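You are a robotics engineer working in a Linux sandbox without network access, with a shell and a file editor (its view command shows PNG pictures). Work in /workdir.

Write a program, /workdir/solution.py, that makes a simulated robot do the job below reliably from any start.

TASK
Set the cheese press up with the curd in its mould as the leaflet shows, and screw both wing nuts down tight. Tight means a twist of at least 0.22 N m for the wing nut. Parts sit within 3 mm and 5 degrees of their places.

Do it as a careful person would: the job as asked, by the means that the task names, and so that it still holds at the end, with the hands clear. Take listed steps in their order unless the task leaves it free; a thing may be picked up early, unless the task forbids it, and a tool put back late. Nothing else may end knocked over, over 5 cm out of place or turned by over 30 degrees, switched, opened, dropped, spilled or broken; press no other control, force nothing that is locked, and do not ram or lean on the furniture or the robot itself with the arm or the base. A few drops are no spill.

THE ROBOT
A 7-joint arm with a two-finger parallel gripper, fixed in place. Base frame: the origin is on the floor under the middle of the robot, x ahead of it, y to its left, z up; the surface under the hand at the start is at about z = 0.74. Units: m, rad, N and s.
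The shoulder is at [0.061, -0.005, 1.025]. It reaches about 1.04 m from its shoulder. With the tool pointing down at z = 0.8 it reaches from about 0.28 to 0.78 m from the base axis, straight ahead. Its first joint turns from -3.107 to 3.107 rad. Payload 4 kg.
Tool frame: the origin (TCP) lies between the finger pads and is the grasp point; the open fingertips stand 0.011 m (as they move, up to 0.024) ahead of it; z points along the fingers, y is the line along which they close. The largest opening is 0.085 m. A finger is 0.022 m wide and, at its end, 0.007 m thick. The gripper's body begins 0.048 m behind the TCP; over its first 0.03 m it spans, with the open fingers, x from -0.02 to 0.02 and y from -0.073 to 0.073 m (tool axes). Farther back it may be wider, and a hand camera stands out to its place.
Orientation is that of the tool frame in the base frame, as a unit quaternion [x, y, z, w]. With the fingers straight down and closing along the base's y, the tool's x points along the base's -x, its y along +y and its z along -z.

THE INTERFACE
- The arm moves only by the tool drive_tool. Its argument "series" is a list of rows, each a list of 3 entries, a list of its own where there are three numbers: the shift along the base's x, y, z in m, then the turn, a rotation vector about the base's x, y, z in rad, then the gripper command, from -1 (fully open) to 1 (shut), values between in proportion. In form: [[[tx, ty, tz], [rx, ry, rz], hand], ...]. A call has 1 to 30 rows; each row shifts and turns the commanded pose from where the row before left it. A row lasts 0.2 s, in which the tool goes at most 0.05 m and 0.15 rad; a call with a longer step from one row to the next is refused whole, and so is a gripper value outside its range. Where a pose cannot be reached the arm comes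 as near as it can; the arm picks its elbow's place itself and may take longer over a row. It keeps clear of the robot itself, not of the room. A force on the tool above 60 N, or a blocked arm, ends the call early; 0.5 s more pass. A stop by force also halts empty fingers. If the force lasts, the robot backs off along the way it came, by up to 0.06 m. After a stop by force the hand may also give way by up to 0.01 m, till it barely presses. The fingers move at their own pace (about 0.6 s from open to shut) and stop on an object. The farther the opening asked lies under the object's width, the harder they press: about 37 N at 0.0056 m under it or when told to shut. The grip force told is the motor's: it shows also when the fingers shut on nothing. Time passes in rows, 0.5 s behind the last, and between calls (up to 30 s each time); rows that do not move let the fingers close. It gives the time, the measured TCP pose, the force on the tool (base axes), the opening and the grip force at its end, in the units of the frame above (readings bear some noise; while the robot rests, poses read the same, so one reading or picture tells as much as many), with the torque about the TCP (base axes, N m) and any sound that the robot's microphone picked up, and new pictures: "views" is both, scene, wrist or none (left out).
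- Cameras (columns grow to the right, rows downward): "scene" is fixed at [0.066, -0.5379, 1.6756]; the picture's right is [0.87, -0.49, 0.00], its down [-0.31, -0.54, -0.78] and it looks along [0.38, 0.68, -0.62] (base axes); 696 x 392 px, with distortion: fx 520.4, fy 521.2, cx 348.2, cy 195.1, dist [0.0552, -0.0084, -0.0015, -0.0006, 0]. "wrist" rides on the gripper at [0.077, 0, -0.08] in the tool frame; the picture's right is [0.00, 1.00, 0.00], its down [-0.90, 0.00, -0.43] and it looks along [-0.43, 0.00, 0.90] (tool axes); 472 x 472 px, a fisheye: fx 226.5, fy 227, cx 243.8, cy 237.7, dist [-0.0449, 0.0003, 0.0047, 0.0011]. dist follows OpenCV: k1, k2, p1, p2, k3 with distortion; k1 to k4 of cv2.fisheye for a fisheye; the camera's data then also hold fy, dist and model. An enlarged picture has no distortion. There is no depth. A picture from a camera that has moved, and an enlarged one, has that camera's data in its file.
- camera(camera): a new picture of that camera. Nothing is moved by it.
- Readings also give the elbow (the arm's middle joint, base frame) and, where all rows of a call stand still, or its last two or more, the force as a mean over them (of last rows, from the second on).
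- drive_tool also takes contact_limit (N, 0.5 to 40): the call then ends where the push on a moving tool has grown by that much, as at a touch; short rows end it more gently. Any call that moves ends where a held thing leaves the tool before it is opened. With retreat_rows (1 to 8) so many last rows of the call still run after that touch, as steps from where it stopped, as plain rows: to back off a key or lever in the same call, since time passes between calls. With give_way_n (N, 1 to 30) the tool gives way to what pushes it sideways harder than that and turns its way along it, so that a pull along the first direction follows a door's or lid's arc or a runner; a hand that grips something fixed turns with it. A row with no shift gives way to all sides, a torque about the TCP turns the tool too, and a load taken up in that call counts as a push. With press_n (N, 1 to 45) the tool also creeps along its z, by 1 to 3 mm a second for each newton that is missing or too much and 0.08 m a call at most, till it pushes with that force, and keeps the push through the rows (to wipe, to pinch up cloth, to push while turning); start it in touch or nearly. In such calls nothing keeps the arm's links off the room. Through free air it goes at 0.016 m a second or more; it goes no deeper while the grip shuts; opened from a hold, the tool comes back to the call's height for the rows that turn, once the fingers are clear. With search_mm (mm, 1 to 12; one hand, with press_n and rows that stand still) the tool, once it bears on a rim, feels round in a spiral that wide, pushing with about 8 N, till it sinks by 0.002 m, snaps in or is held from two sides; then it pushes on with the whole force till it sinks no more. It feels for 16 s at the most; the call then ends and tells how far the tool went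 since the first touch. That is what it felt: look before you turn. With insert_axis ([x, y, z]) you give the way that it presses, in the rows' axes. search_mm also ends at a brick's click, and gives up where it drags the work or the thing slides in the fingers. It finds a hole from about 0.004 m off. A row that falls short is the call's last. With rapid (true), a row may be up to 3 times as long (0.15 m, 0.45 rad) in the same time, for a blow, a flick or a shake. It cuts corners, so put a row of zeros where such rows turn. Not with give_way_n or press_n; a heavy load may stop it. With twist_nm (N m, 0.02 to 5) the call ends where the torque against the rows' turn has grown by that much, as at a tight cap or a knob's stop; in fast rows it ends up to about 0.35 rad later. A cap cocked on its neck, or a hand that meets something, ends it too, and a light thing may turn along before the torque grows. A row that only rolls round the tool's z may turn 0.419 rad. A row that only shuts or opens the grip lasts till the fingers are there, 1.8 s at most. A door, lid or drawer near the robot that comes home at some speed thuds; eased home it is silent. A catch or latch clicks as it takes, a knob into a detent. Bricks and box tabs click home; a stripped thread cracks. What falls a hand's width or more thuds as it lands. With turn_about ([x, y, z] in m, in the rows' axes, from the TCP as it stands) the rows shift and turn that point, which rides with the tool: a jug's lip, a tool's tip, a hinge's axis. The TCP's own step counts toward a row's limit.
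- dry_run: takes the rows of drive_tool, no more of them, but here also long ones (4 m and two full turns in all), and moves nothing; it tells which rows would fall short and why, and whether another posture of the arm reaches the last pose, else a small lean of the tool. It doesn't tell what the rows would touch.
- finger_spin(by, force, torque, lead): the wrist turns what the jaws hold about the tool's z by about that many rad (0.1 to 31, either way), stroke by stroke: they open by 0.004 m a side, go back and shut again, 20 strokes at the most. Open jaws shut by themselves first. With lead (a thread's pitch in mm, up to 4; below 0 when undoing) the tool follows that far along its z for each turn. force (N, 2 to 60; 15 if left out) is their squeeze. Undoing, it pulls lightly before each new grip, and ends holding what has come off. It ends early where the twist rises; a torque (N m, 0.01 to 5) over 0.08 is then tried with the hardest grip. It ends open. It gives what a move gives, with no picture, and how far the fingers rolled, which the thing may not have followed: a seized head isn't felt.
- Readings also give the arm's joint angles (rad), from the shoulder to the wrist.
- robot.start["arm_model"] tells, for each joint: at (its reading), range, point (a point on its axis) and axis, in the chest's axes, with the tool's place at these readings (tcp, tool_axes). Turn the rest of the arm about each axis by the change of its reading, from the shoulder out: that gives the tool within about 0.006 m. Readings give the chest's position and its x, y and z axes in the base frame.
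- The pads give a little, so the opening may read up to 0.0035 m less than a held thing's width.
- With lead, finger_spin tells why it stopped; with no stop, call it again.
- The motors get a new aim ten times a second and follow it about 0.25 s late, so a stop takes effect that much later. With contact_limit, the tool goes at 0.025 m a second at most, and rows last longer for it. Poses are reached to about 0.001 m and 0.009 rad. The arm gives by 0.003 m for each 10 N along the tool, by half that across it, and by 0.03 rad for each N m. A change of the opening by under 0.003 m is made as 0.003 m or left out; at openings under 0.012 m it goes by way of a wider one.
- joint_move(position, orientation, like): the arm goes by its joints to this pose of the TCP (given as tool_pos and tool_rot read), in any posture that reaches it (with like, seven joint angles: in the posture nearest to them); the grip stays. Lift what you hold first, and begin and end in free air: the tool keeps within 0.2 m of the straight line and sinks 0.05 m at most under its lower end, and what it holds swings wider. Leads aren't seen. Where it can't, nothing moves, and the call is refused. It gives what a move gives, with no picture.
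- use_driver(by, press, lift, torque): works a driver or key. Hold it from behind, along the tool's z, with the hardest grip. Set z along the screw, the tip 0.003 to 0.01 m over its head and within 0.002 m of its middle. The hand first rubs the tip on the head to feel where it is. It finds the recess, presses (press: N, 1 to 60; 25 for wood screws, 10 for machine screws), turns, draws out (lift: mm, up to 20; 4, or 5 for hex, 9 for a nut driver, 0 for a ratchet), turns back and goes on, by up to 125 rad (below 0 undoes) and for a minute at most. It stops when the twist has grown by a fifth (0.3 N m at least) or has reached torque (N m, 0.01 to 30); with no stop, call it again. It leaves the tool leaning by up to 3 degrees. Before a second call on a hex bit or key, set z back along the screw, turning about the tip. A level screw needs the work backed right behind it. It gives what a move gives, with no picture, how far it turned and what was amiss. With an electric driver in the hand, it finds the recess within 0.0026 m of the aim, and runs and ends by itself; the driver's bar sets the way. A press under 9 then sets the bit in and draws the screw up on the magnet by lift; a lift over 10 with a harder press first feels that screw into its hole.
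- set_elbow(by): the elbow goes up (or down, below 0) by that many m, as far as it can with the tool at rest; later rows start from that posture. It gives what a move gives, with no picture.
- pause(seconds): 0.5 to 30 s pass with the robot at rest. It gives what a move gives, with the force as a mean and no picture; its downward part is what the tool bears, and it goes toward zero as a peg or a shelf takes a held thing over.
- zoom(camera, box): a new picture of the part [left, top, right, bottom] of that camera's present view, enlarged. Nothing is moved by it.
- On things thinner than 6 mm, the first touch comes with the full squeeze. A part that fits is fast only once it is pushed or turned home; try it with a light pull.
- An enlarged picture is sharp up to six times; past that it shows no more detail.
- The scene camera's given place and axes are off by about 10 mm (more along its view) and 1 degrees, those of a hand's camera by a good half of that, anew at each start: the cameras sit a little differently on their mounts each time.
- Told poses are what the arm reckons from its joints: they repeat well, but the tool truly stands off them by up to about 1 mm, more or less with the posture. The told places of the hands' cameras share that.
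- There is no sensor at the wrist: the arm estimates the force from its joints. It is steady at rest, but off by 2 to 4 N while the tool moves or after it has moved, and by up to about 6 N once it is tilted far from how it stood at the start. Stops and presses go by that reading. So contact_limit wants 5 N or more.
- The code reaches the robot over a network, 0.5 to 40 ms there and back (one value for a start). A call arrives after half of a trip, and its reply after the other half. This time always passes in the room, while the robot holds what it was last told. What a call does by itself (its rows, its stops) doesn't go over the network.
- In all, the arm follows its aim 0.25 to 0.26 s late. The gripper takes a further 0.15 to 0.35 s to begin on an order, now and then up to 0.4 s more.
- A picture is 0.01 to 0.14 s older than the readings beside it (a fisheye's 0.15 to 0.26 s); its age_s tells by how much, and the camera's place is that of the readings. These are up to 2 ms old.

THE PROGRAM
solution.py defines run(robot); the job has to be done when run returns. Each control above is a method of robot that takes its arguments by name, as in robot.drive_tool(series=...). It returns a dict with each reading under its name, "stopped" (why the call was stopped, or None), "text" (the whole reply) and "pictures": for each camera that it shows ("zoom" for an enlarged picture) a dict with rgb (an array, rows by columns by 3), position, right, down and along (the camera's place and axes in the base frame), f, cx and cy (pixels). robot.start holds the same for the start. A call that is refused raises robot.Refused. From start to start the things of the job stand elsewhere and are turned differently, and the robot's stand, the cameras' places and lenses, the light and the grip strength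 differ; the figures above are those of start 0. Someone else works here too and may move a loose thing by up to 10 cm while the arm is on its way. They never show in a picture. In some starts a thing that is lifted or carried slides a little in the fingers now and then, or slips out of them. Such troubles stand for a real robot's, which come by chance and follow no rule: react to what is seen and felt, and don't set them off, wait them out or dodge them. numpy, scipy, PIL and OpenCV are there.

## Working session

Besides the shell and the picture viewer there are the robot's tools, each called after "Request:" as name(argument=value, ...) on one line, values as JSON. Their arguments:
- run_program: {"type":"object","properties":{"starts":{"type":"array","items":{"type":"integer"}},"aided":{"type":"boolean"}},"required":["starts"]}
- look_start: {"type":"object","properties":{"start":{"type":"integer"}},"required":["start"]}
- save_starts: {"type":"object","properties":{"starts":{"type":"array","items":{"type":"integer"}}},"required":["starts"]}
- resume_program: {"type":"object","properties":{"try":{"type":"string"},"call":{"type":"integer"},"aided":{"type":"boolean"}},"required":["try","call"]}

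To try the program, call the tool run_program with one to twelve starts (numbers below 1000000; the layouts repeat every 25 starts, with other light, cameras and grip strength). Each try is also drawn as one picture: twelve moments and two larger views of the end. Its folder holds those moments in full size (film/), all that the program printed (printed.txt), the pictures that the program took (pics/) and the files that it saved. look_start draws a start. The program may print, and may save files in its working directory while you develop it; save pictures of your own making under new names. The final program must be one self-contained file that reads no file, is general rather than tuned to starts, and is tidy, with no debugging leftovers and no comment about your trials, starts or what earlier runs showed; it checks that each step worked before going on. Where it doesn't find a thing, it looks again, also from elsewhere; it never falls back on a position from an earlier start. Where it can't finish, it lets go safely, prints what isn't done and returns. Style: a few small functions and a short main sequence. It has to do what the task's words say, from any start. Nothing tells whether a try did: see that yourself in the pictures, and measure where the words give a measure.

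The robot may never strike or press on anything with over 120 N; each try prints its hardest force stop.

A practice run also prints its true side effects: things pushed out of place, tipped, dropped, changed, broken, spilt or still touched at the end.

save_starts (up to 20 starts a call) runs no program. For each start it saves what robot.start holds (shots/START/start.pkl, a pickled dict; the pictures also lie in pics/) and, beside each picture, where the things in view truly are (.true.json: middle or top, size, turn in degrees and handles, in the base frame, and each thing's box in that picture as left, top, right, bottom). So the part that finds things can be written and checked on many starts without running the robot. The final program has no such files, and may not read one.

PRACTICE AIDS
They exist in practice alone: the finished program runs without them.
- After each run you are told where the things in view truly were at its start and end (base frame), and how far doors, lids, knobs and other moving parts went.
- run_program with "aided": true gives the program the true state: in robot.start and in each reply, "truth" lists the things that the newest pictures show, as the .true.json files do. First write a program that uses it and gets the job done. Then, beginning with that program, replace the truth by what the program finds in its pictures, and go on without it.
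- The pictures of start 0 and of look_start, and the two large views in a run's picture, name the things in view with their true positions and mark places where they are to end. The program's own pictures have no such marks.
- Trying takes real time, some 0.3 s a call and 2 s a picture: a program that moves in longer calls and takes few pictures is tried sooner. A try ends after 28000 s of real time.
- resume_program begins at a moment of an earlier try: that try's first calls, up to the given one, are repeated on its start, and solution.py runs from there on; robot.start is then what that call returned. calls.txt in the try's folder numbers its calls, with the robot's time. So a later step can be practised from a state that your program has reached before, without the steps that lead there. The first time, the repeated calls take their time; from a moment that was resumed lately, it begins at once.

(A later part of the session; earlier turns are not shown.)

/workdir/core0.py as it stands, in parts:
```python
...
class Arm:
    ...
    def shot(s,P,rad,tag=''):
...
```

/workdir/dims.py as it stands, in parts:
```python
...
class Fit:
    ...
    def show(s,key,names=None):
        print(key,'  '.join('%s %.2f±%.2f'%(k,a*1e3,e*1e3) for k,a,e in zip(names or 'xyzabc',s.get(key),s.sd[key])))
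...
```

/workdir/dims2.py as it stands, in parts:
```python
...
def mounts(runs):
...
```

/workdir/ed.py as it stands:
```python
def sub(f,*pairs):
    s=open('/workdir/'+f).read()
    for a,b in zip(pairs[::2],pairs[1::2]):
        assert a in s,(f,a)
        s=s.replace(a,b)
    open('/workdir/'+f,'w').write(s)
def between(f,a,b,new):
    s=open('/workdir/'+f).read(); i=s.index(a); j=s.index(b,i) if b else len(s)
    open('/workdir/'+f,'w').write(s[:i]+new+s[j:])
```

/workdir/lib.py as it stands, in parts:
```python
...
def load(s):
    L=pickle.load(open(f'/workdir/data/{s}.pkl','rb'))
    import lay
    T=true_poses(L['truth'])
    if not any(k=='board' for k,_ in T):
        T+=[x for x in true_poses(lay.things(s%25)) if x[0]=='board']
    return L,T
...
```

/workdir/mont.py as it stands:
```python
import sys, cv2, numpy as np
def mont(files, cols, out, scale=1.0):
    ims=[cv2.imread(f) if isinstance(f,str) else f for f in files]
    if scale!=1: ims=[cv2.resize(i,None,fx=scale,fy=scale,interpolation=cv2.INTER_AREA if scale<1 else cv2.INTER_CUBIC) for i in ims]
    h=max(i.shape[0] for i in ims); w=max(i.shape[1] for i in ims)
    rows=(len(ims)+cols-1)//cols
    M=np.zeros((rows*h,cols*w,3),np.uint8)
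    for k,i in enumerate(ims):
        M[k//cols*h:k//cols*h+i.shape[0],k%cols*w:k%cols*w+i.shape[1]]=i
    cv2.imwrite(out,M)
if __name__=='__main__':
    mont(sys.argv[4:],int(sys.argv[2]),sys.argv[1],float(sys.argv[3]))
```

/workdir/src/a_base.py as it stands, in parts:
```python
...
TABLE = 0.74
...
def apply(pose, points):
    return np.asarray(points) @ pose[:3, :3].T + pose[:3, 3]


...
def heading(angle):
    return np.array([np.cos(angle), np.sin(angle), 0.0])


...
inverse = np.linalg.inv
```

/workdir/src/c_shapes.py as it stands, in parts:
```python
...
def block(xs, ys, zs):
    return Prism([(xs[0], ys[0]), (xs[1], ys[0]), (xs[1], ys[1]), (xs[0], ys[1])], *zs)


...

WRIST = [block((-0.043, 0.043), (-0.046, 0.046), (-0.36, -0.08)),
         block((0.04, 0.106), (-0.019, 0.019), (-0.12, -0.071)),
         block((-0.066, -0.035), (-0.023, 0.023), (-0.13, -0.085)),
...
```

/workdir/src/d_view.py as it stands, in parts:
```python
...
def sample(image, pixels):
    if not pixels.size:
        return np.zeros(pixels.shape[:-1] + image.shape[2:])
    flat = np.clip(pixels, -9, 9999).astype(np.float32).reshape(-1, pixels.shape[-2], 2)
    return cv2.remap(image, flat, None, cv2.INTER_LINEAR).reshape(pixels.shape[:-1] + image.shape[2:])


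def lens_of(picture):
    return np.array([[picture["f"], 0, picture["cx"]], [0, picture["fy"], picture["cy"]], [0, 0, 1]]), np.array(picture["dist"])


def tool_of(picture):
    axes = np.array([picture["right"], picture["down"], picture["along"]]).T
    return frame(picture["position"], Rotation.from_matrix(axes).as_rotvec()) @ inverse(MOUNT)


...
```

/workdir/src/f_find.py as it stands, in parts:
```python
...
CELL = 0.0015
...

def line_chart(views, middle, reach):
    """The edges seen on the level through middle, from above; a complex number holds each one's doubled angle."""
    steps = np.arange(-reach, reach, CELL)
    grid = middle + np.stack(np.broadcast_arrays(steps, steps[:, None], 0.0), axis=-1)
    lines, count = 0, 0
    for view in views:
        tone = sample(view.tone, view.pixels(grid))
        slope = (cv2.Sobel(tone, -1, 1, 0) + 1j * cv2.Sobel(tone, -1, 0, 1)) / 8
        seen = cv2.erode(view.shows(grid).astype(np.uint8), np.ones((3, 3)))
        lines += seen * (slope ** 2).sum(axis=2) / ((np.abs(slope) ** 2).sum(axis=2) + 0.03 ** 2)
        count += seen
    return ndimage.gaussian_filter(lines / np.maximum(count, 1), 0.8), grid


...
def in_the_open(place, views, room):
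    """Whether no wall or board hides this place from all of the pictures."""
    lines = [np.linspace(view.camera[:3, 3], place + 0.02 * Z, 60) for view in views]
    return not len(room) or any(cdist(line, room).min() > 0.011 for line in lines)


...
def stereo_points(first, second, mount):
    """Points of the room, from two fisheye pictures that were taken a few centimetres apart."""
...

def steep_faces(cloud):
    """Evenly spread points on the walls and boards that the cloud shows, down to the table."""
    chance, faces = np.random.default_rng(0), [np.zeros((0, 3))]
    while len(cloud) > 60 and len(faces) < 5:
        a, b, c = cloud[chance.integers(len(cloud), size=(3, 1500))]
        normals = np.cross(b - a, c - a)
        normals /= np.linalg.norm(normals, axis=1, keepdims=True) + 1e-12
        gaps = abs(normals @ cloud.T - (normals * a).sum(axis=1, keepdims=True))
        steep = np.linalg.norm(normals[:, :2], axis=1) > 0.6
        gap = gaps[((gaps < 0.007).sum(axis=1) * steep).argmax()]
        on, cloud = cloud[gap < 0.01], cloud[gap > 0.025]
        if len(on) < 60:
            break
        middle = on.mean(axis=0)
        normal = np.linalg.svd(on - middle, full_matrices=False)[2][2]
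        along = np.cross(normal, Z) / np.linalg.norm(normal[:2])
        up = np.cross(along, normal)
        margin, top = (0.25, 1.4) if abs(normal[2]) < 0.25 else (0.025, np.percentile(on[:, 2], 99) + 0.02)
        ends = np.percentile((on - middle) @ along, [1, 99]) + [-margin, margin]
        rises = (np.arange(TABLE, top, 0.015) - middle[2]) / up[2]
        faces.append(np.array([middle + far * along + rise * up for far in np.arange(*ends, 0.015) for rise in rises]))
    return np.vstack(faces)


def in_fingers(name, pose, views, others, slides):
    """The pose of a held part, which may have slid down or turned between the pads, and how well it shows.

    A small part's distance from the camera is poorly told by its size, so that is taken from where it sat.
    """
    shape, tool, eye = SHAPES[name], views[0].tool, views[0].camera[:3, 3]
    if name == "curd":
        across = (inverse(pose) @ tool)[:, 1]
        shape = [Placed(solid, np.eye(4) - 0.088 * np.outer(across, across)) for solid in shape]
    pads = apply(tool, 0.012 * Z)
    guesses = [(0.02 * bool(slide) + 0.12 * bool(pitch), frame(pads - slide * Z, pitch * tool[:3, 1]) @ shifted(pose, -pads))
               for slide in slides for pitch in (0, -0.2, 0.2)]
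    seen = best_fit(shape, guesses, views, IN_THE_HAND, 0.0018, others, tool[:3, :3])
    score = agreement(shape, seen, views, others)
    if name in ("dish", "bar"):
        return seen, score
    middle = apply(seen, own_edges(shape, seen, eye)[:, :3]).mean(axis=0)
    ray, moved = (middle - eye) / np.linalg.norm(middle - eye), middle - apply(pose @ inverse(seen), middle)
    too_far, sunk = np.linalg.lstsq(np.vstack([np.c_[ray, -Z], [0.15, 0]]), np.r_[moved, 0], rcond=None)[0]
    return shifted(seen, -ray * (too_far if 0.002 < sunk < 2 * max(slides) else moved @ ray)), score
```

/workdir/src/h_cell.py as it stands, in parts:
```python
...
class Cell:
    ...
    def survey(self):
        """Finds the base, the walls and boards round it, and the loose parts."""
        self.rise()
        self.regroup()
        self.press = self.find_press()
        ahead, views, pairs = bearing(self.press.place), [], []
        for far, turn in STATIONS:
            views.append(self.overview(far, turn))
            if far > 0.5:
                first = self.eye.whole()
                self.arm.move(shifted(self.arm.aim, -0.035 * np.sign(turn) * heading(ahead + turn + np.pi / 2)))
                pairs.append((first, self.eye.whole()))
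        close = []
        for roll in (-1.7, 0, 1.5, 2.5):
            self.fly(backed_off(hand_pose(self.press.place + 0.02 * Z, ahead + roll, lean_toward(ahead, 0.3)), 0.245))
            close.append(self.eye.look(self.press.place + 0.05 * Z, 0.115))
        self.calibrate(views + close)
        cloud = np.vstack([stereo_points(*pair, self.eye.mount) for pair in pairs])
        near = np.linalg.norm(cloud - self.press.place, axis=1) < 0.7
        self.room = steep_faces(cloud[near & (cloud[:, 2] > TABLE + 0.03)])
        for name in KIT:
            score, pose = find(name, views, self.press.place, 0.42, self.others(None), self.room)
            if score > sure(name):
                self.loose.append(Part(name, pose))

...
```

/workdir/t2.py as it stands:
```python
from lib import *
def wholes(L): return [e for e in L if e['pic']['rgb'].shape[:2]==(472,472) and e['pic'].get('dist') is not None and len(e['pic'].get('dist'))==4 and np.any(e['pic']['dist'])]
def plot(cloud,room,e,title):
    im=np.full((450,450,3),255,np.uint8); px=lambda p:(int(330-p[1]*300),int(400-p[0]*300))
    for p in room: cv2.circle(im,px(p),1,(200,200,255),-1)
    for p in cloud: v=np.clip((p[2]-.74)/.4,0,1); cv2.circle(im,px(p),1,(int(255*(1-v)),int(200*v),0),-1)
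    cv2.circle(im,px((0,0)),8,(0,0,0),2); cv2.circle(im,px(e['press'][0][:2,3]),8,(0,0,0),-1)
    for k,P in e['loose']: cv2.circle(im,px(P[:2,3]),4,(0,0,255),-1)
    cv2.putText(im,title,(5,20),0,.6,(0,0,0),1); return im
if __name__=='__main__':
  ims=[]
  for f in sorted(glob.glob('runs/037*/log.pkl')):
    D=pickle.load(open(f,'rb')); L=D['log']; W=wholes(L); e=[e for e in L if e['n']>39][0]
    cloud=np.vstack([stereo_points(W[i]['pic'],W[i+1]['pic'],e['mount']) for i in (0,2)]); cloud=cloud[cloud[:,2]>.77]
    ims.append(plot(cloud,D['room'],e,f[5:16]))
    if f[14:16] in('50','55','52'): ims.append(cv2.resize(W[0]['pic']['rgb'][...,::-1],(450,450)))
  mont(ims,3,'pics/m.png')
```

View /workdir/pics/m.png

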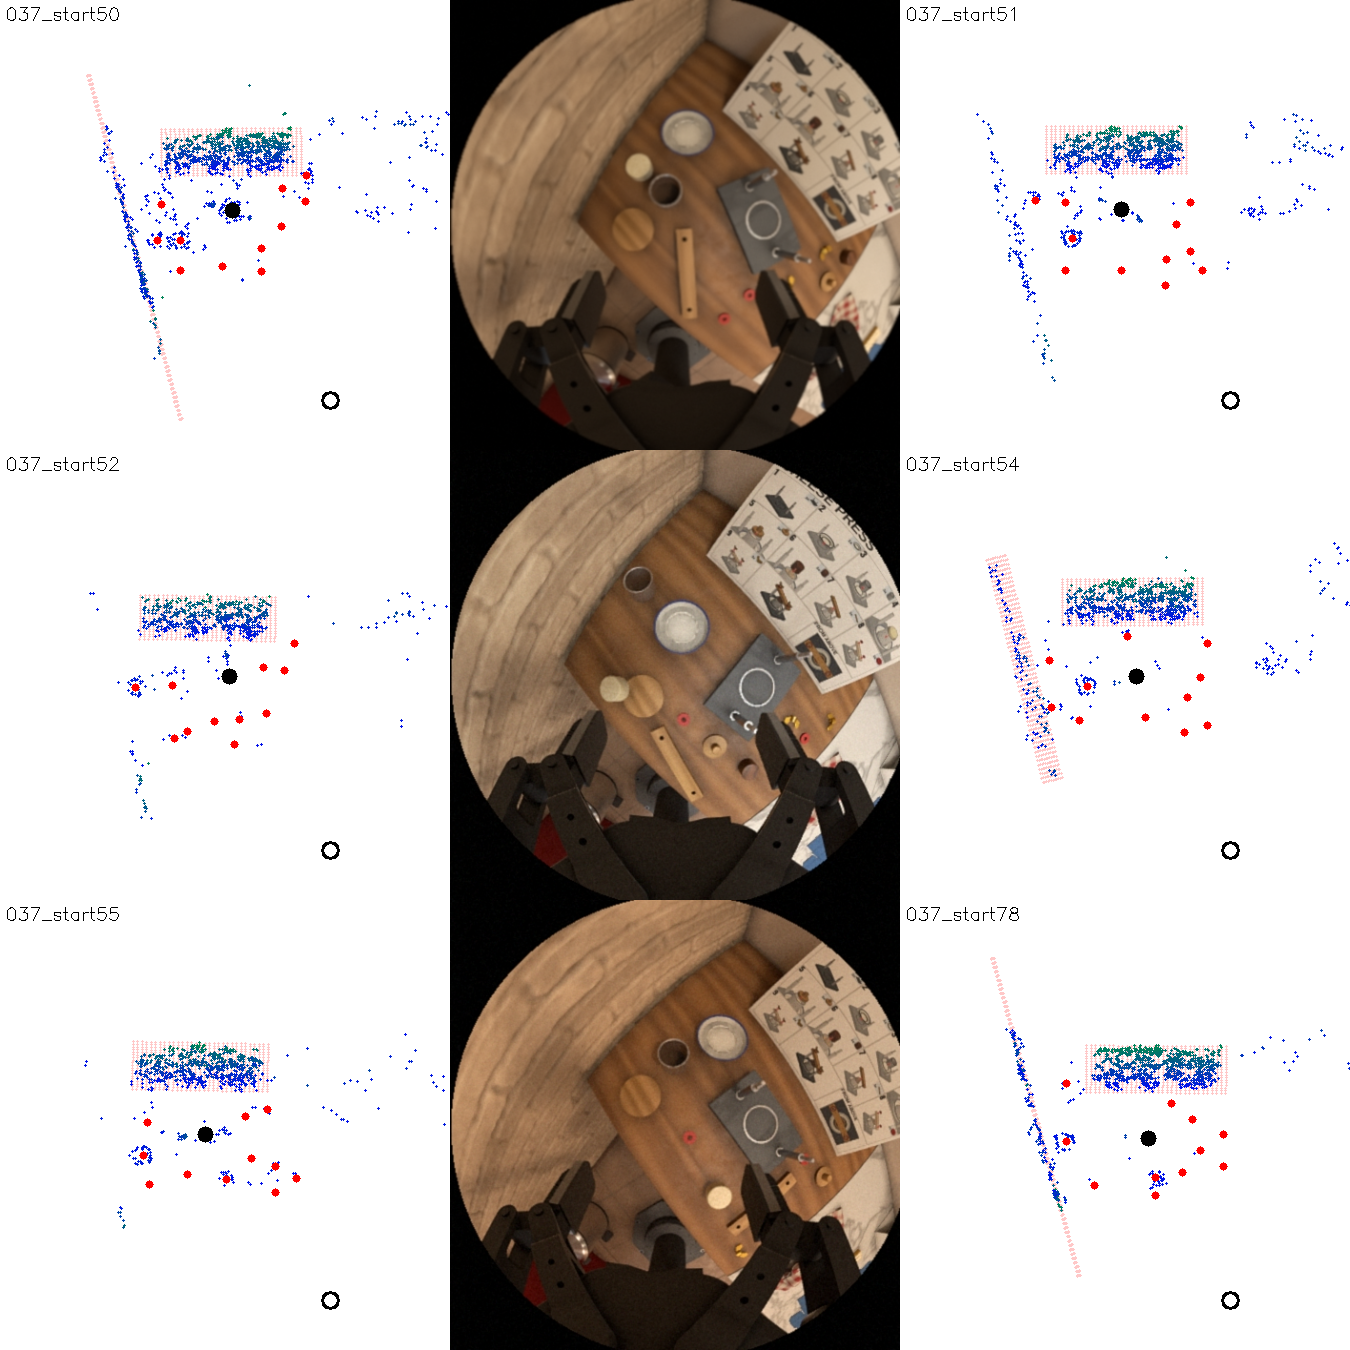

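```bash
cd /workdir && cat > t3.py <<'E'
from lib import *
from t2 import wholes
def grain(shot):
    grey=np.log(shot["rgb"].sum(axis=2,dtype=np.float32)+60)
    fine=cv2.GaussianBlur(grey,(0,0),1.3)-cv2.GaussianBlur(grey,(0,0),4)
    return fine/np.sqrt(cv2.GaussianBlur(fine**2,(0,0),6)+0.003**2)
def fish_sample(shot,mount,points):
    rays=apply(inverse(tool_of(shot)@mount),points).astype(np.float32)
    slopes=rays[...,:2]/np.maximum(rays[...,2:],1e-3)
    pixels=cv2.fisheye.distortPoints(slopes.reshape(1,-1,2),*lens_of(shot)).reshape(slopes.shape)
    return sample(grain(shot),pixels)*(np.linalg.norm(slopes,axis=-1)<1.6)
def chart(pairs,mount,middle):
    steps=np.arange(-.6,.6,.004); grid=middle+np.stack(np.broadcast_arrays(steps,steps[:,None],0.0),axis=-1)
    return sum(fish_sample(a,mount,grid+h*Z)*fish_sample(b,mount,grid+h*Z) for a,b in pairs for h in np.arange(.02,.26,.006))/40,grid
if __name__=='__main__':
  ims=[]
  for f in sorted(glob.glob('runs/037*/log.pkl')):
    D=pickle.load(open(f,'rb')); L=D['log']; W=[w['pic'] for w in wholes(L)]; e=[e for e in L if e['n']>39][0]
    t=time.time(); C,grid=chart([W[:2],W[2:4]],e['mount'],e['press'][0][:3,3]); print(time.time()-t,C.max())
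    im=np.clip(100+C*250,0,255).astype(np.uint8).T[::-1,::-1]; ims.append(cv2.cvtColor(cv2.resize(im,(450,450)),cv2.COLOR_GRAY2BGR))
  mont(ims,3,'pics/m.png')
E
python3 t3.py
```

```text
4.353553771972656 2.7976823
3.294609546661377 3.045302
3.1017117500305176 2.5685496
3.0809834003448486 3.0721211
3.14913010597229 3.0981221
4.416701793670654 2.8262982
```

View /workdir/pics/m.png

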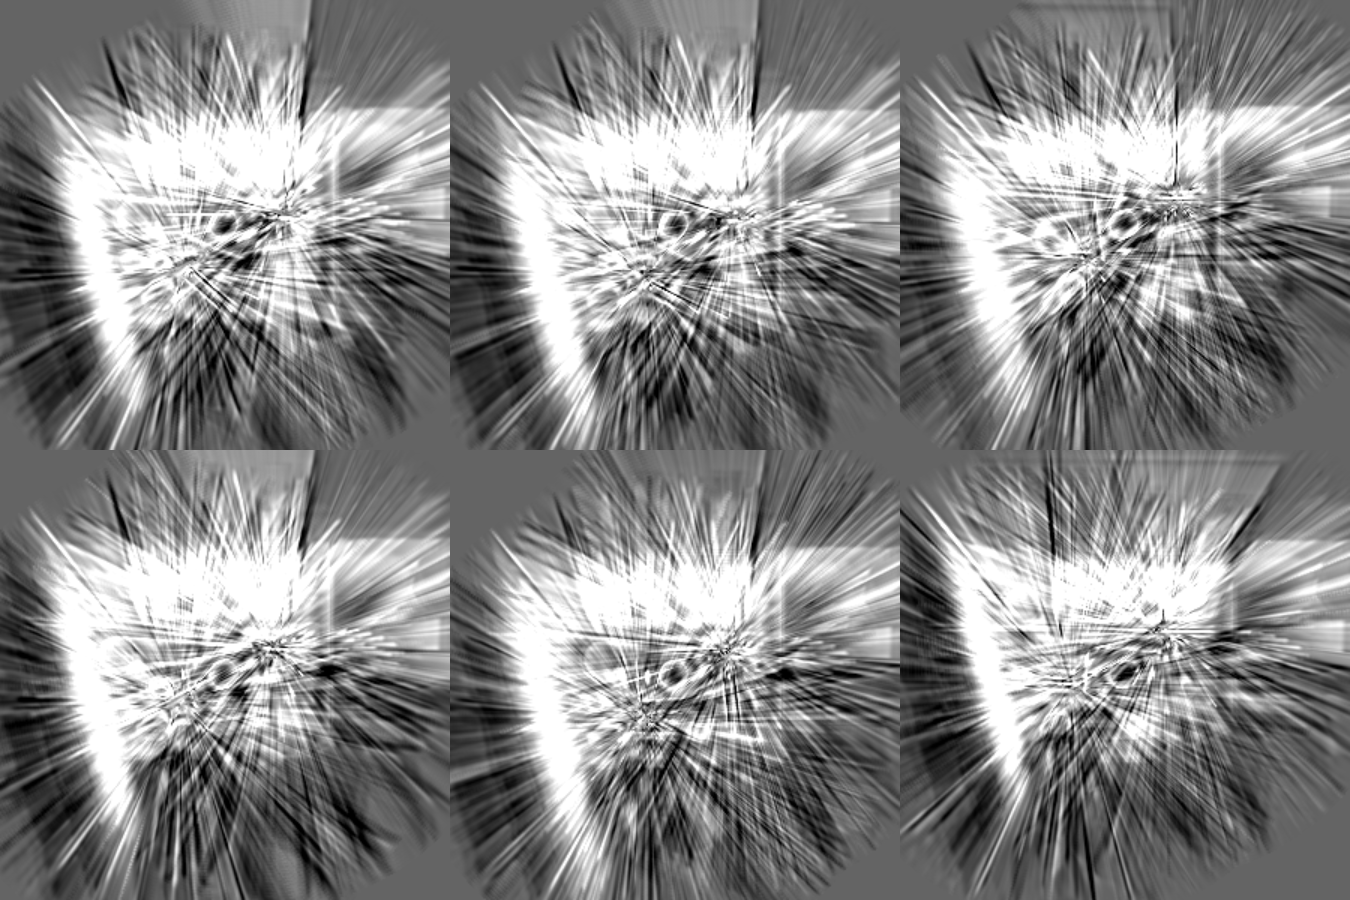

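```bash
cd /workdir && cat > t3.py <<'E'
from lib import *
from t2 import wholes,plot
def grain_at(shot, mount, points):
    """The fine texture of a fisheye picture, at even strength, where these points would show."""
    grey = np.log(shot["rgb"].sum(axis=2, dtype=np.float32) + 60)
    fine = cv2.GaussianBlur(grey, (0, 0), 1.2) - cv2.GaussianBlur(grey, (0, 0), 3)
    rays = apply(inverse(tool_of(shot) @ mount), points)
    slopes = rays[..., :2] / np.maximum(rays[..., 2:], 0.001)
    pixels = cv2.fisheye.distortPoints(slopes.reshape(1, -1, 2), *lens_of(shot)).reshape(slopes.shape)
    return sample(fine / np.sqrt(cv2.GaussianBlur(fine ** 2, (0, 0), 5) + 1e-5), pixels) * (np.linalg.norm(slopes, axis=-1) < 1.6)
def walls(pairs,mount,middle):
    steps=np.arange(-.6,.6,.005); grid=middle+np.stack(np.broadcast_arrays(steps,steps[:,None],0.0),axis=-1)
    charts=0
    for pair in pairs:
        for h in np.arange(.03,.26,.008):
            a,b=(grain_at(s,mount,grid+h*Z) for s in pair)
            charts=charts+np.dstack([2*a*b,(a*a+b*b)*(a*b!=0)])
    angles=np.radians(np.arange(0,360,1.)); far=np.arange(.15,.6,.004); along=np.arange(-.4,.4,.005)
    S=[]
    for t in angles:
        P=far[:,None,None]*heading(t)[:2]+along[:,None]*heading(t+np.pi/2)[:2]
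        s=sample(charts.astype(np.float32),(P+.6)/.005).sum(axis=1); S.append(s[:,0]/(s[:,1]+1000))
    return np.array(S),angles,far
if __name__=='__main__':
  ims=[]
  for f in sorted(glob.glob('runs/037*/log.pkl')):
    D=pickle.load(open(f,'rb')); L=D['log']; W=[w['pic'] for w in wholes(L)]; e=[e for e in L if e['n']>39][0]; mid=e['press'][0][:3,3]
    t=time.time(); S,A,F=walls([W[:2],W[2:4]],e['mount'],mid)
    pk=sorted(zip(*np.nonzero(S==ndimage.maximum_filter(S,(41,200),mode=('wrap','nearest')))),key=lambda k:-S[k])[:4]
    print(f[5:16],'%.1fs'%(time.time()-t),['%.2f %.0f %.3f'%(S[k],np.degrees(A[k[0]]),F[k[1]]) for k in pk])
    k=pk[0]; line=mid+F[k[1]]*heading(A[k[0]])+np.arange(-.5,.5,.01)[:,None]*heading(A[k[0]]+np.pi/2)
    cloud=np.vstack([stereo_points(W[i],W[i+1],e['mount']) for i in (0,2)]); cloud=cloud[cloud[:,2]>.77]
    ims.append(plot(cloud,line,e,f[5:16]))
  mont(ims,3,'pics/m.png')
E
python3 t3.py
```

```text
037_start50 2.3s ['0.83 106 0.350', '0.68 3 0.194', '0.53 275 0.594', '0.36 161 0.154']
037_start51 2.1s ['0.85 106 0.370', '0.63 2 0.198', '0.50 275 0.594']
037_start52 2.0s ['0.80 106 0.390', '0.59 5 0.218', '0.45 280 0.594', '0.25 156 0.150']
037_start54 2.2s ['0.82 105 0.354', '0.65 4 0.258', '0.52 278 0.594', '0.26 164 0.158']
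037_start55 2.1s ['0.79 105 0.354', '0.59 8 0.238', '0.40 280 0.598', '0.25 186 0.158']
037_start78 2.4s ['0.74 105 0.350', '0.52 1 0.262', '0.46 279 0.598', '0.18 175 0.150']
```

View /workdir/pics/m.png

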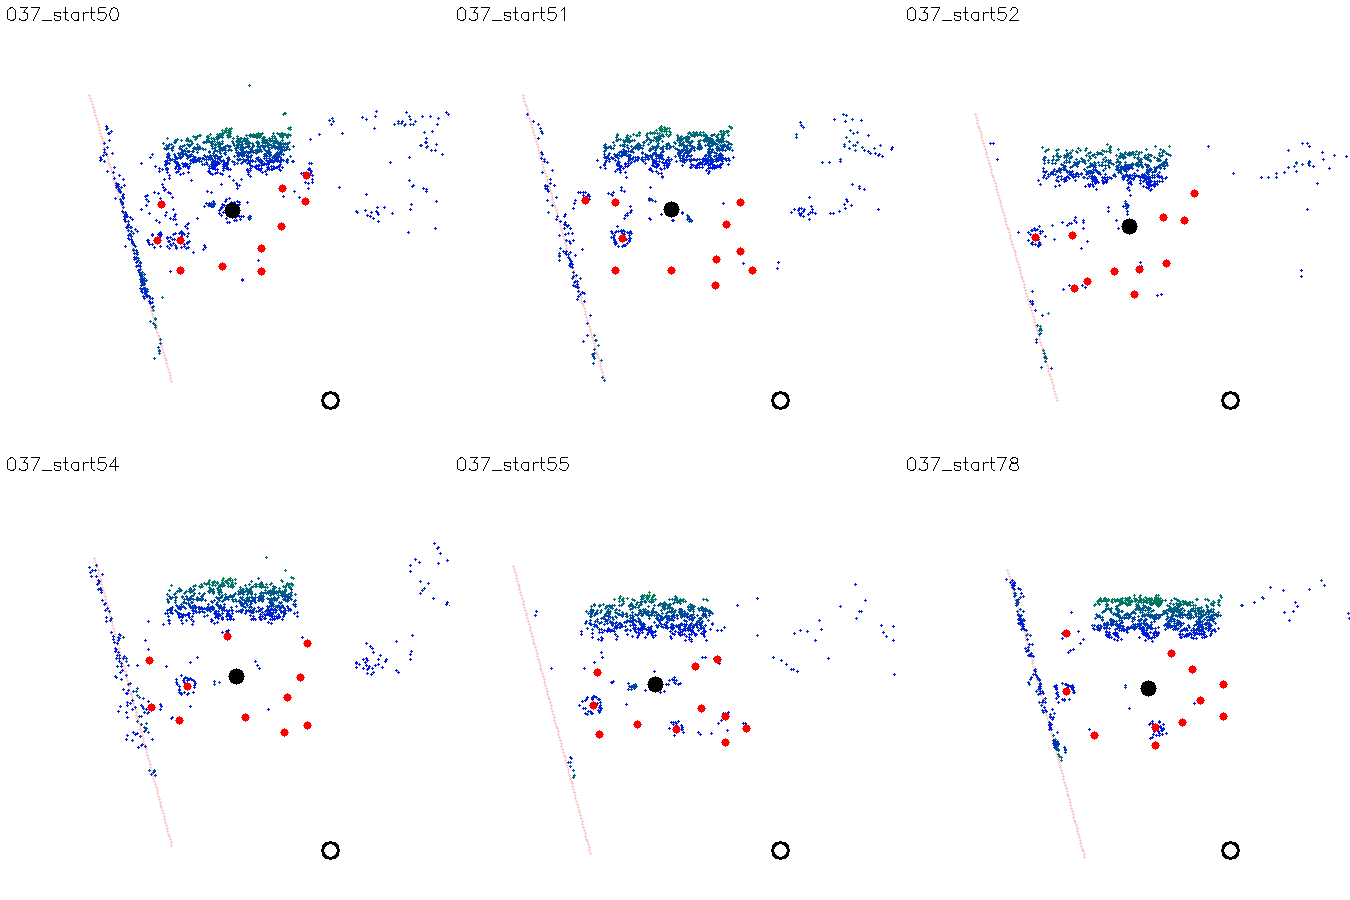

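```bash
cd /workdir && grep -h 'STOP' runs/037*/log.txt | sed 's/.*row [0-9]*: //; s/;.*//' | sort | uniq -c; grep '!!' runs/0[2-3]*/log.txt | cut -c1-200 | head -50
```

```text
      3 it sank and bears again, or is held from two sides
      2 the arm was blocked
     30 the force on the tool changed by as much as was asked
     19 the held thing left the tool
     26 the torque grew by the amount asked
runs/021_start53/log.txt: 54 !! check_hold the dish is not in the fingers -0.08
runs/022_start53/log.txt:115 !! check_hold the curd has left the fingers 0.92  [([0.408, 0.247, 0.759], 0)]
runs/022_start53/log.txt:148 !! take the curd does not stay in its place 0.92  [([0.408, 0.247, 0.759], 0)]
runs/022_start53/log.txt:167 !! check_hold the curd has left the fingers 0.82  [([0.537, 0.274, 0.958], 0)]
runs/022_start53/log.txt:173 !! sight the curd is not where it was 0.82 curd 0.00 curd 0.01 [([0.537, 0.271, 0.788], 0)]
runs/022_start53/log.txt:191 !! sight the curd is not where it was 0.82 curd 0.00 curd 0.04 [([0.537, 0.271, 0.788], 0)]
runs/022_start53/log.txt:205 !! take the arm stopped: stopped in row 18: the force on the tool passed its limit at 60 N (the readings are from after the stop); the commanded pose is now the measured o
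runs/022_start53/log.txt:205 !! install the curd could not be put in its place 0.82  [([0.537, 0.271, 0.788], 0)]
runs/023_start53/log.txt:244 !! check_hold the washer has left the fingers 0.54  [([0.659, 0.195, 0.744], 2), ([0.446, 0.023, 0.744], 0)]
runs/023_start53/log.txt:258 !! check_hold the washer has left the fingers 0.16  [([0.663, 0.2, 0.744], 0), ([0.446, 0.023, 0.744], 0)]
runs/023_start53/log.txt:277 !! check_hold the washer has left the fingers -0.02  [([0.666, 0.2, 0.744], 0), ([0.446, 0.023, 0.744], 0)]
runs/023_start53/log.txt:283 !! sight the washer is not where it was -0.02 washer 0.00 washer 0.00 [([0.666, 0.2, 0.744], 0), ([0.446, 0.023, 0.744], 0)]
runs/023_start53/log.txt:301 !! check_hold the washer has left the fingers 0.03  [([0.666, 0.2, 0.744], 0), ([0.55, 0.138, 0.744], 0)]
runs/023_start53/log.txt:367 !! check_hold the washer has left the fingers 0.04  [([0.669, 0.2, 0.744], 0), ([0.531, 0.201, 0.877], 0)]
runs/023_start53/log.txt:374 !! sight the washer is not where it was 0.04 washer 0.00 washer 0.00 [([0.669, 0.2, 0.744], 0), ([0.531, 0.201, 0.877], 0)]
runs/023_start53/log.txt:405 !! check_hold the washer has left the fingers 0.04  [([0.671, 0.201, 0.744], 0), ([0.531, 0.201, 0.877], 0)]
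runs/023_start53/log.txt:411 !! sight the washer is not where it was 0.04 washer 0.00 washer 0.00 [([0.671, 0.201, 0.744], 0), ([0.531, 0.201, 0.877], 0)]
runs/023_start53/log.txt:437 !! check_hold the washer has left the fingers 0.30  [([0.675, 0.203, 0.745], 5), ([0.531, 0.201, 0.877], 0)]
runs/029_start50/log.txt:138 !! install the curd does not sit right 0.69  [([0.63, 0.329, 0.788], 0)]
runs/029_start50/log.txt:163 !! check_hold the curd does not sit well in the fingers 0.23  [([0.63, 0.329, 0.788], 0)]
runs/029_start50/log.txt:189 !! check_hold the curd does not sit well in the fingers 0.20  [([0.63, 0.329, 0.788], 0)]
runs/029_start50/log.txt:215 !! check_hold the curd does not sit well in the fingers 0.22  [([0.629, 0.329, 0.788], 0)]
runs/029_start50/log.txt:242 !! check_hold the curd does not sit well in the fingers 0.16  [([0.629, 0.329, 0.788], 0)]
runs/029_start50/log.txt:268 !! check_hold the curd does not sit well in the fingers 0.21  [([0.629, 0.329, 0.788], 0)]
runs/029_start50/log.txt:294 !! check_hold the curd does not sit well in the fingers 0.20  [([0.629, 0.329, 0.788], 0)]
runs/029_start50/log.txt:320 !! check_hold the curd does not sit well in the fingers 0.20  [([0.629, 0.327, 0.788], 0)]
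runs/029_start51/log.txt:133 !! sight_press the press is not where it was 0.72 base 0.54 []
runs/029_start51/log.txt:148 !! sight_press the press is not where it was 0.72 base 0.54 []
runs/029_start51/log.txt:166 !! sight_press the press is not where it was 0.59 base 0.54 []
runs/029_start51/log.txt:181 !! sight_press the press is not where it was 0.59 base 0.54 []
runs/029_start51/log.txt:196 !! sight_press the press is not where it was 0.59 base 0.54 []
runs/029_start51/log.txt:211 !! sight_press the press is not where it was 0.59 base 0.53 []
runs/029_start51/log.txt:226 !! sight_press the press is not where it was 0.59 base 0.54 []
runs/029_start51/log.txt:241 !! sight_press the press is not where it was 0.59 base 0.54 []
runs/029_start52/log.txt:234 !! sight_press the press is not where it was 0.97 base 0.44 []
runs/029_start52/log.txt:249 !! sight_press the press is not where it was 0.97 base 0.46 []
runs/029_start52/log.txt:264 !! sight_press the press is not where it was 0.97 base 0.46 []
runs/029_start52/log.txt:279 !! sight_press the press is not where it was 0.97 base 0.46 []
runs/029_start52/log.txt:291 !! check_hold the bar has left the fingers 0.15  [([0.567, 0.232, 0.753], 15)]
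runs/029_start52/log.txt:327 !! sight_press the press is not where it was 0.71 base 0.46 []
runs/029_start52/log.txt:342 !! sight_press the press is not where it was 0.71 base 0.46 []
runs/029_start52/log.txt:357 !! sight_press the press is not where it was 0.71 base 0.45 []
runs/029_start78/log.txt:134 !! check_hold the curd has left the fingers 0.59  [([0.536, 0.271, 0.963], 1)]
runs/029_start78/log.txt:140 !! sight the curd is not where it was 0.59 curd 0.00 curd 0.11 [([0.539, 0.273, 0.788], 0)]
runs/029_start78/log.txt:152 !! choose no curd is to be seen 0.59 curd 0.28 [([0.539, 0.273, 0.788], 0)]
runs/029_start78/log.txt:164 !! choose no curd is to be seen 0.59 curd 0.28 [([0.539, 0.273, 0.788], 0)]
runs/029_start78/log.txt:176 !! choose no curd is to be seen 0.59 curd 0.23 [([0.539, 0.273, 0.788], 0)]
runs/029_start78/log.txt:188 !! choose no curd is to be seen 0.59 curd 0.30 [([0.539, 0.273, 0.788], 0)]
runs/029_start78/log.txt:200 !! choose no curd is to be seen 0.59 curd 0.22 [([0.539, 0.273, 0.788], 0)]
runs/029_start78/log.txt:212 !! choose no curd is to be seen 0.59 curd 0.22 [([0.539, 0.273, 0.788], 0)]
```

```bash
cd /workdir && cp -r src src_037 && python3 - <<'E'
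from ed import *
# ---- walls
between('src/f_find.py','def steep_faces(cloud):','def in_fingers(','''def grain_at(shot, mount, points):
    """The fine texture of a fisheye picture, brought to even strength, where these points would show."""
    grey = np.log(shot["rgb"].sum(axis=2, dtype=np.float32) + 60)
    fine = cv2.GaussianBlur(grey, (0, 0), 1.2) - cv2.GaussianBlur(grey, (0, 0), 3)
    rays = apply(inverse(tool_of(shot) @ mount), points)
    slopes = rays[..., :2] / np.maximum(rays[..., 2:], 0.001)
    pixels = cv2.fisheye.distortPoints(slopes.reshape(1, -1, 2), *lens_of(shot)).reshape(slopes.shape)
    return sample(fine / np.sqrt(cv2.GaussianBlur(fine ** 2, (0, 0), 5) + 1e-5), pixels) * (np.linalg.norm(slopes, axis=-1) < 1.6)


def wall_points(pairs, mount, middle, cloud):
    """Points on the upright plane near middle on which the pairs of pictures agree best; none if they do not agree."""
    grid, chart, best = level_grid(middle, 0.6, 0.005), 0, (0.55, np.zeros((0, 3)))
    for pair in pairs:
        for height in np.arange(0.03, 0.26, 0.008):
            one, other = (grain_at(shot, mount, grid + height * Z) for shot in pair)
            chart += np.dstack([2 * one * other, (one ** 2 + other ** 2) * (one * other != 0)])
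    distances, along = np.arange(0.15, 0.6, 0.004), np.arange(-0.7, 0.7, 0.014)[:, None]
    for way in np.radians(np.arange(360)):
        lines = distances[:, None, None] * heading(way) + along * heading(way + np.pi / 2)
        alike, seen = sample(chart, (lines[:, 20:-20, :2] + 0.6) / 0.005).sum(axis=1).T
        hidden = ((cloud - middle) @ heading(way) > distances[:, None] + 0.03).mean(axis=1)
        scores = alike / (seen + 400) - hidden
        best = max(best, (scores.max(), middle + lines[scores.argmax()]), key=lambda wall: wall[0])
    return np.vstack([best[1] + height * Z for height in np.arange(0, 0.66, 0.02)])


def board_points(cloud):
    """Evenly spread points on the steep boards that the cloud shows, such as the leaflet, down to the table."""
    chance, faces = np.random.default_rng(0), [np.zeros((0, 3))]
    while len(cloud) > 100:
        a, b, c = cloud[chance.integers(len(cloud), size=(3, 1500))]
        normals = np.cross(b - a, c - a)
        normals /= np.linalg.norm(normals, axis=1, keepdims=True) + 1e-12
        gaps = abs(normals @ cloud.T - (normals * a).sum(axis=1, keepdims=True))
        steep = np.linalg.norm(normals[:, :2], axis=1) > 0.6
        gap = gaps[((gaps < 0.007).sum(axis=1) * steep).argmax()]
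        on, cloud = cloud[gap < 0.01], cloud[gap > 0.025]
        if len(on) < 100:
            break
        middle = on.mean(axis=0)
        normal = np.linalg.svd(on - middle, full_matrices=False)[2][2]
        along = np.cross(normal, Z) / np.linalg.norm(normal[:2])
        up = np.cross(along, normal)
        ends = np.percentile((on - middle) @ along, [1, 99]) + [-0.025, 0.025]
        rises = (np.arange(TABLE, np.percentile(on[:, 2], 99) + 0.02, 0.015) - middle[2]) / up[2]
        faces.append(np.array([middle + far * along + rise * up for far in np.arange(*ends, 0.015) for rise in rises]))
    return np.vstack(faces)


def room_points(pairs, mount, middle):
    """Points on the wall and the boards that stand round middle."""
    cloud = np.vstack([stereo_points(*pair, mount) for pair in pairs])
    cloud = cloud[(np.linalg.norm(cloud - middle, axis=1) < 0.5) & (cloud[:, 2] > TABLE + 0.03)]
    wall = wall_points(pairs, mount, middle, cloud)
    return np.vstack([wall, board_points(cloud[cdist(cloud, wall).min(axis=1, initial=1) > 0.05])])


''')
sub('src/f_find.py','''def line_chart(views, middle, reach):
    """The edges seen on the level through middle, from above; a complex number holds each one's doubled angle."""
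    steps = np.arange(-reach, reach, CELL)
    grid = middle + np.stack(np.broadcast_arrays(steps, steps[:, None], 0.0), axis=-1)
    lines, count = 0, 0
''','''def level_grid(middle, reach, cell):
    steps = np.arange(-reach, reach, cell)
    return middle + np.stack(np.broadcast_arrays(steps, steps[:, None], 0.0), axis=-1)


def line_chart(views, middle, reach):
    """The edges seen on the level through middle, from above; a complex number holds each one's doubled angle."""
    grid, lines, count = level_grid(middle, reach, CELL), 0, 0
''','cdist(line, room).min() > 0.011','cdist(line, room).min() > 0.013')
sub('src/h_cell.py','''        cloud = np.vstack([stereo_points(*pair, self.eye.mount) for pair in pairs])
        near = np.linalg.norm(cloud - self.press.place, axis=1) < 0.7
        self.room = steep_faces(cloud[near & (cloud[:, 2] > TABLE + 0.03)])
''','''        self.room = room_points(pairs, self.eye.mount, self.press.place)
''')
sub('src/c_shapes.py','''(-0.046, 0.046), (-0.36, -0.08)),
''','''(-0.046, 0.046), (-0.25, -0.08)),
         block((-0.06, 0.06), (-0.06, 0.06), (-0.37, -0.25)),
''')
E
cat > t4.py <<'E'
from lib import *
from t2 import wholes,plot
ims=[]
for f in sorted(glob.glob('runs/0[23]*/log.pkl')):
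    D=pickle.load(open(f,'rb')); L=D['log']; W=[w['pic'] for w in wholes(L)]
    if len(W)<4 or f[5:8] not in('029','037','028','030'): continue
    e=[e for e in L if e['n']>39][0]; mid=e['press'][0][:3,3]
    t=time.time(); room=room_points([W[:2],W[2:4]],e['mount'],mid); print(f,len(room),'%.1f'%(time.time()-t))
    cloud=np.vstack([stereo_points(W[i],W[i+1],e['mount']) for i in (0,2)]); cloud=cloud[cloud[:,2]>.77]
    ims.append(cv2.resize(plot(cloud,room,e,f[5:16]),(300,300),interpolation=cv2.INTER_AREA))
for s in range(31,38):
    L,T=load(s); M=pickle.load(open('data/mounts.pkl','rb')); print(s,len(L['fish']),type(M), type(L['fish'][0]))
mont(ims,5,'pics/m.png')
E
python3 t4.py
```

```text
runs/029_start50/log.pkl 3908 2.2
runs/029_start51/log.pkl 3908 2.1
runs/029_start52/log.pkl 3858 2.1
runs/029_start78/log.pkl 3870 2.0
runs/037_start50/log.pkl 3927 2.0
runs/037_start51/log.pkl 3889 2.2
runs/037_start52/log.pkl 3858 2.2
runs/037_start54/log.pkl 3908 2.9
runs/037_start55/log.pkl 3889 2.8
runs/037_start78/log.pkl 3889 2.5
31 4 <class 'dict'> <class 'dict'>
32 4 <class 'dict'> <class 'dict'>
33 4 <class 'dict'> <class 'dict'>
34 4 <class 'dict'> <class 'dict'>
35 4 <class 'dict'> <class 'dict'>
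36 4 <class 'dict'> <class 'dict'>
37 4 <class 'dict'> <class 'dict'>
```

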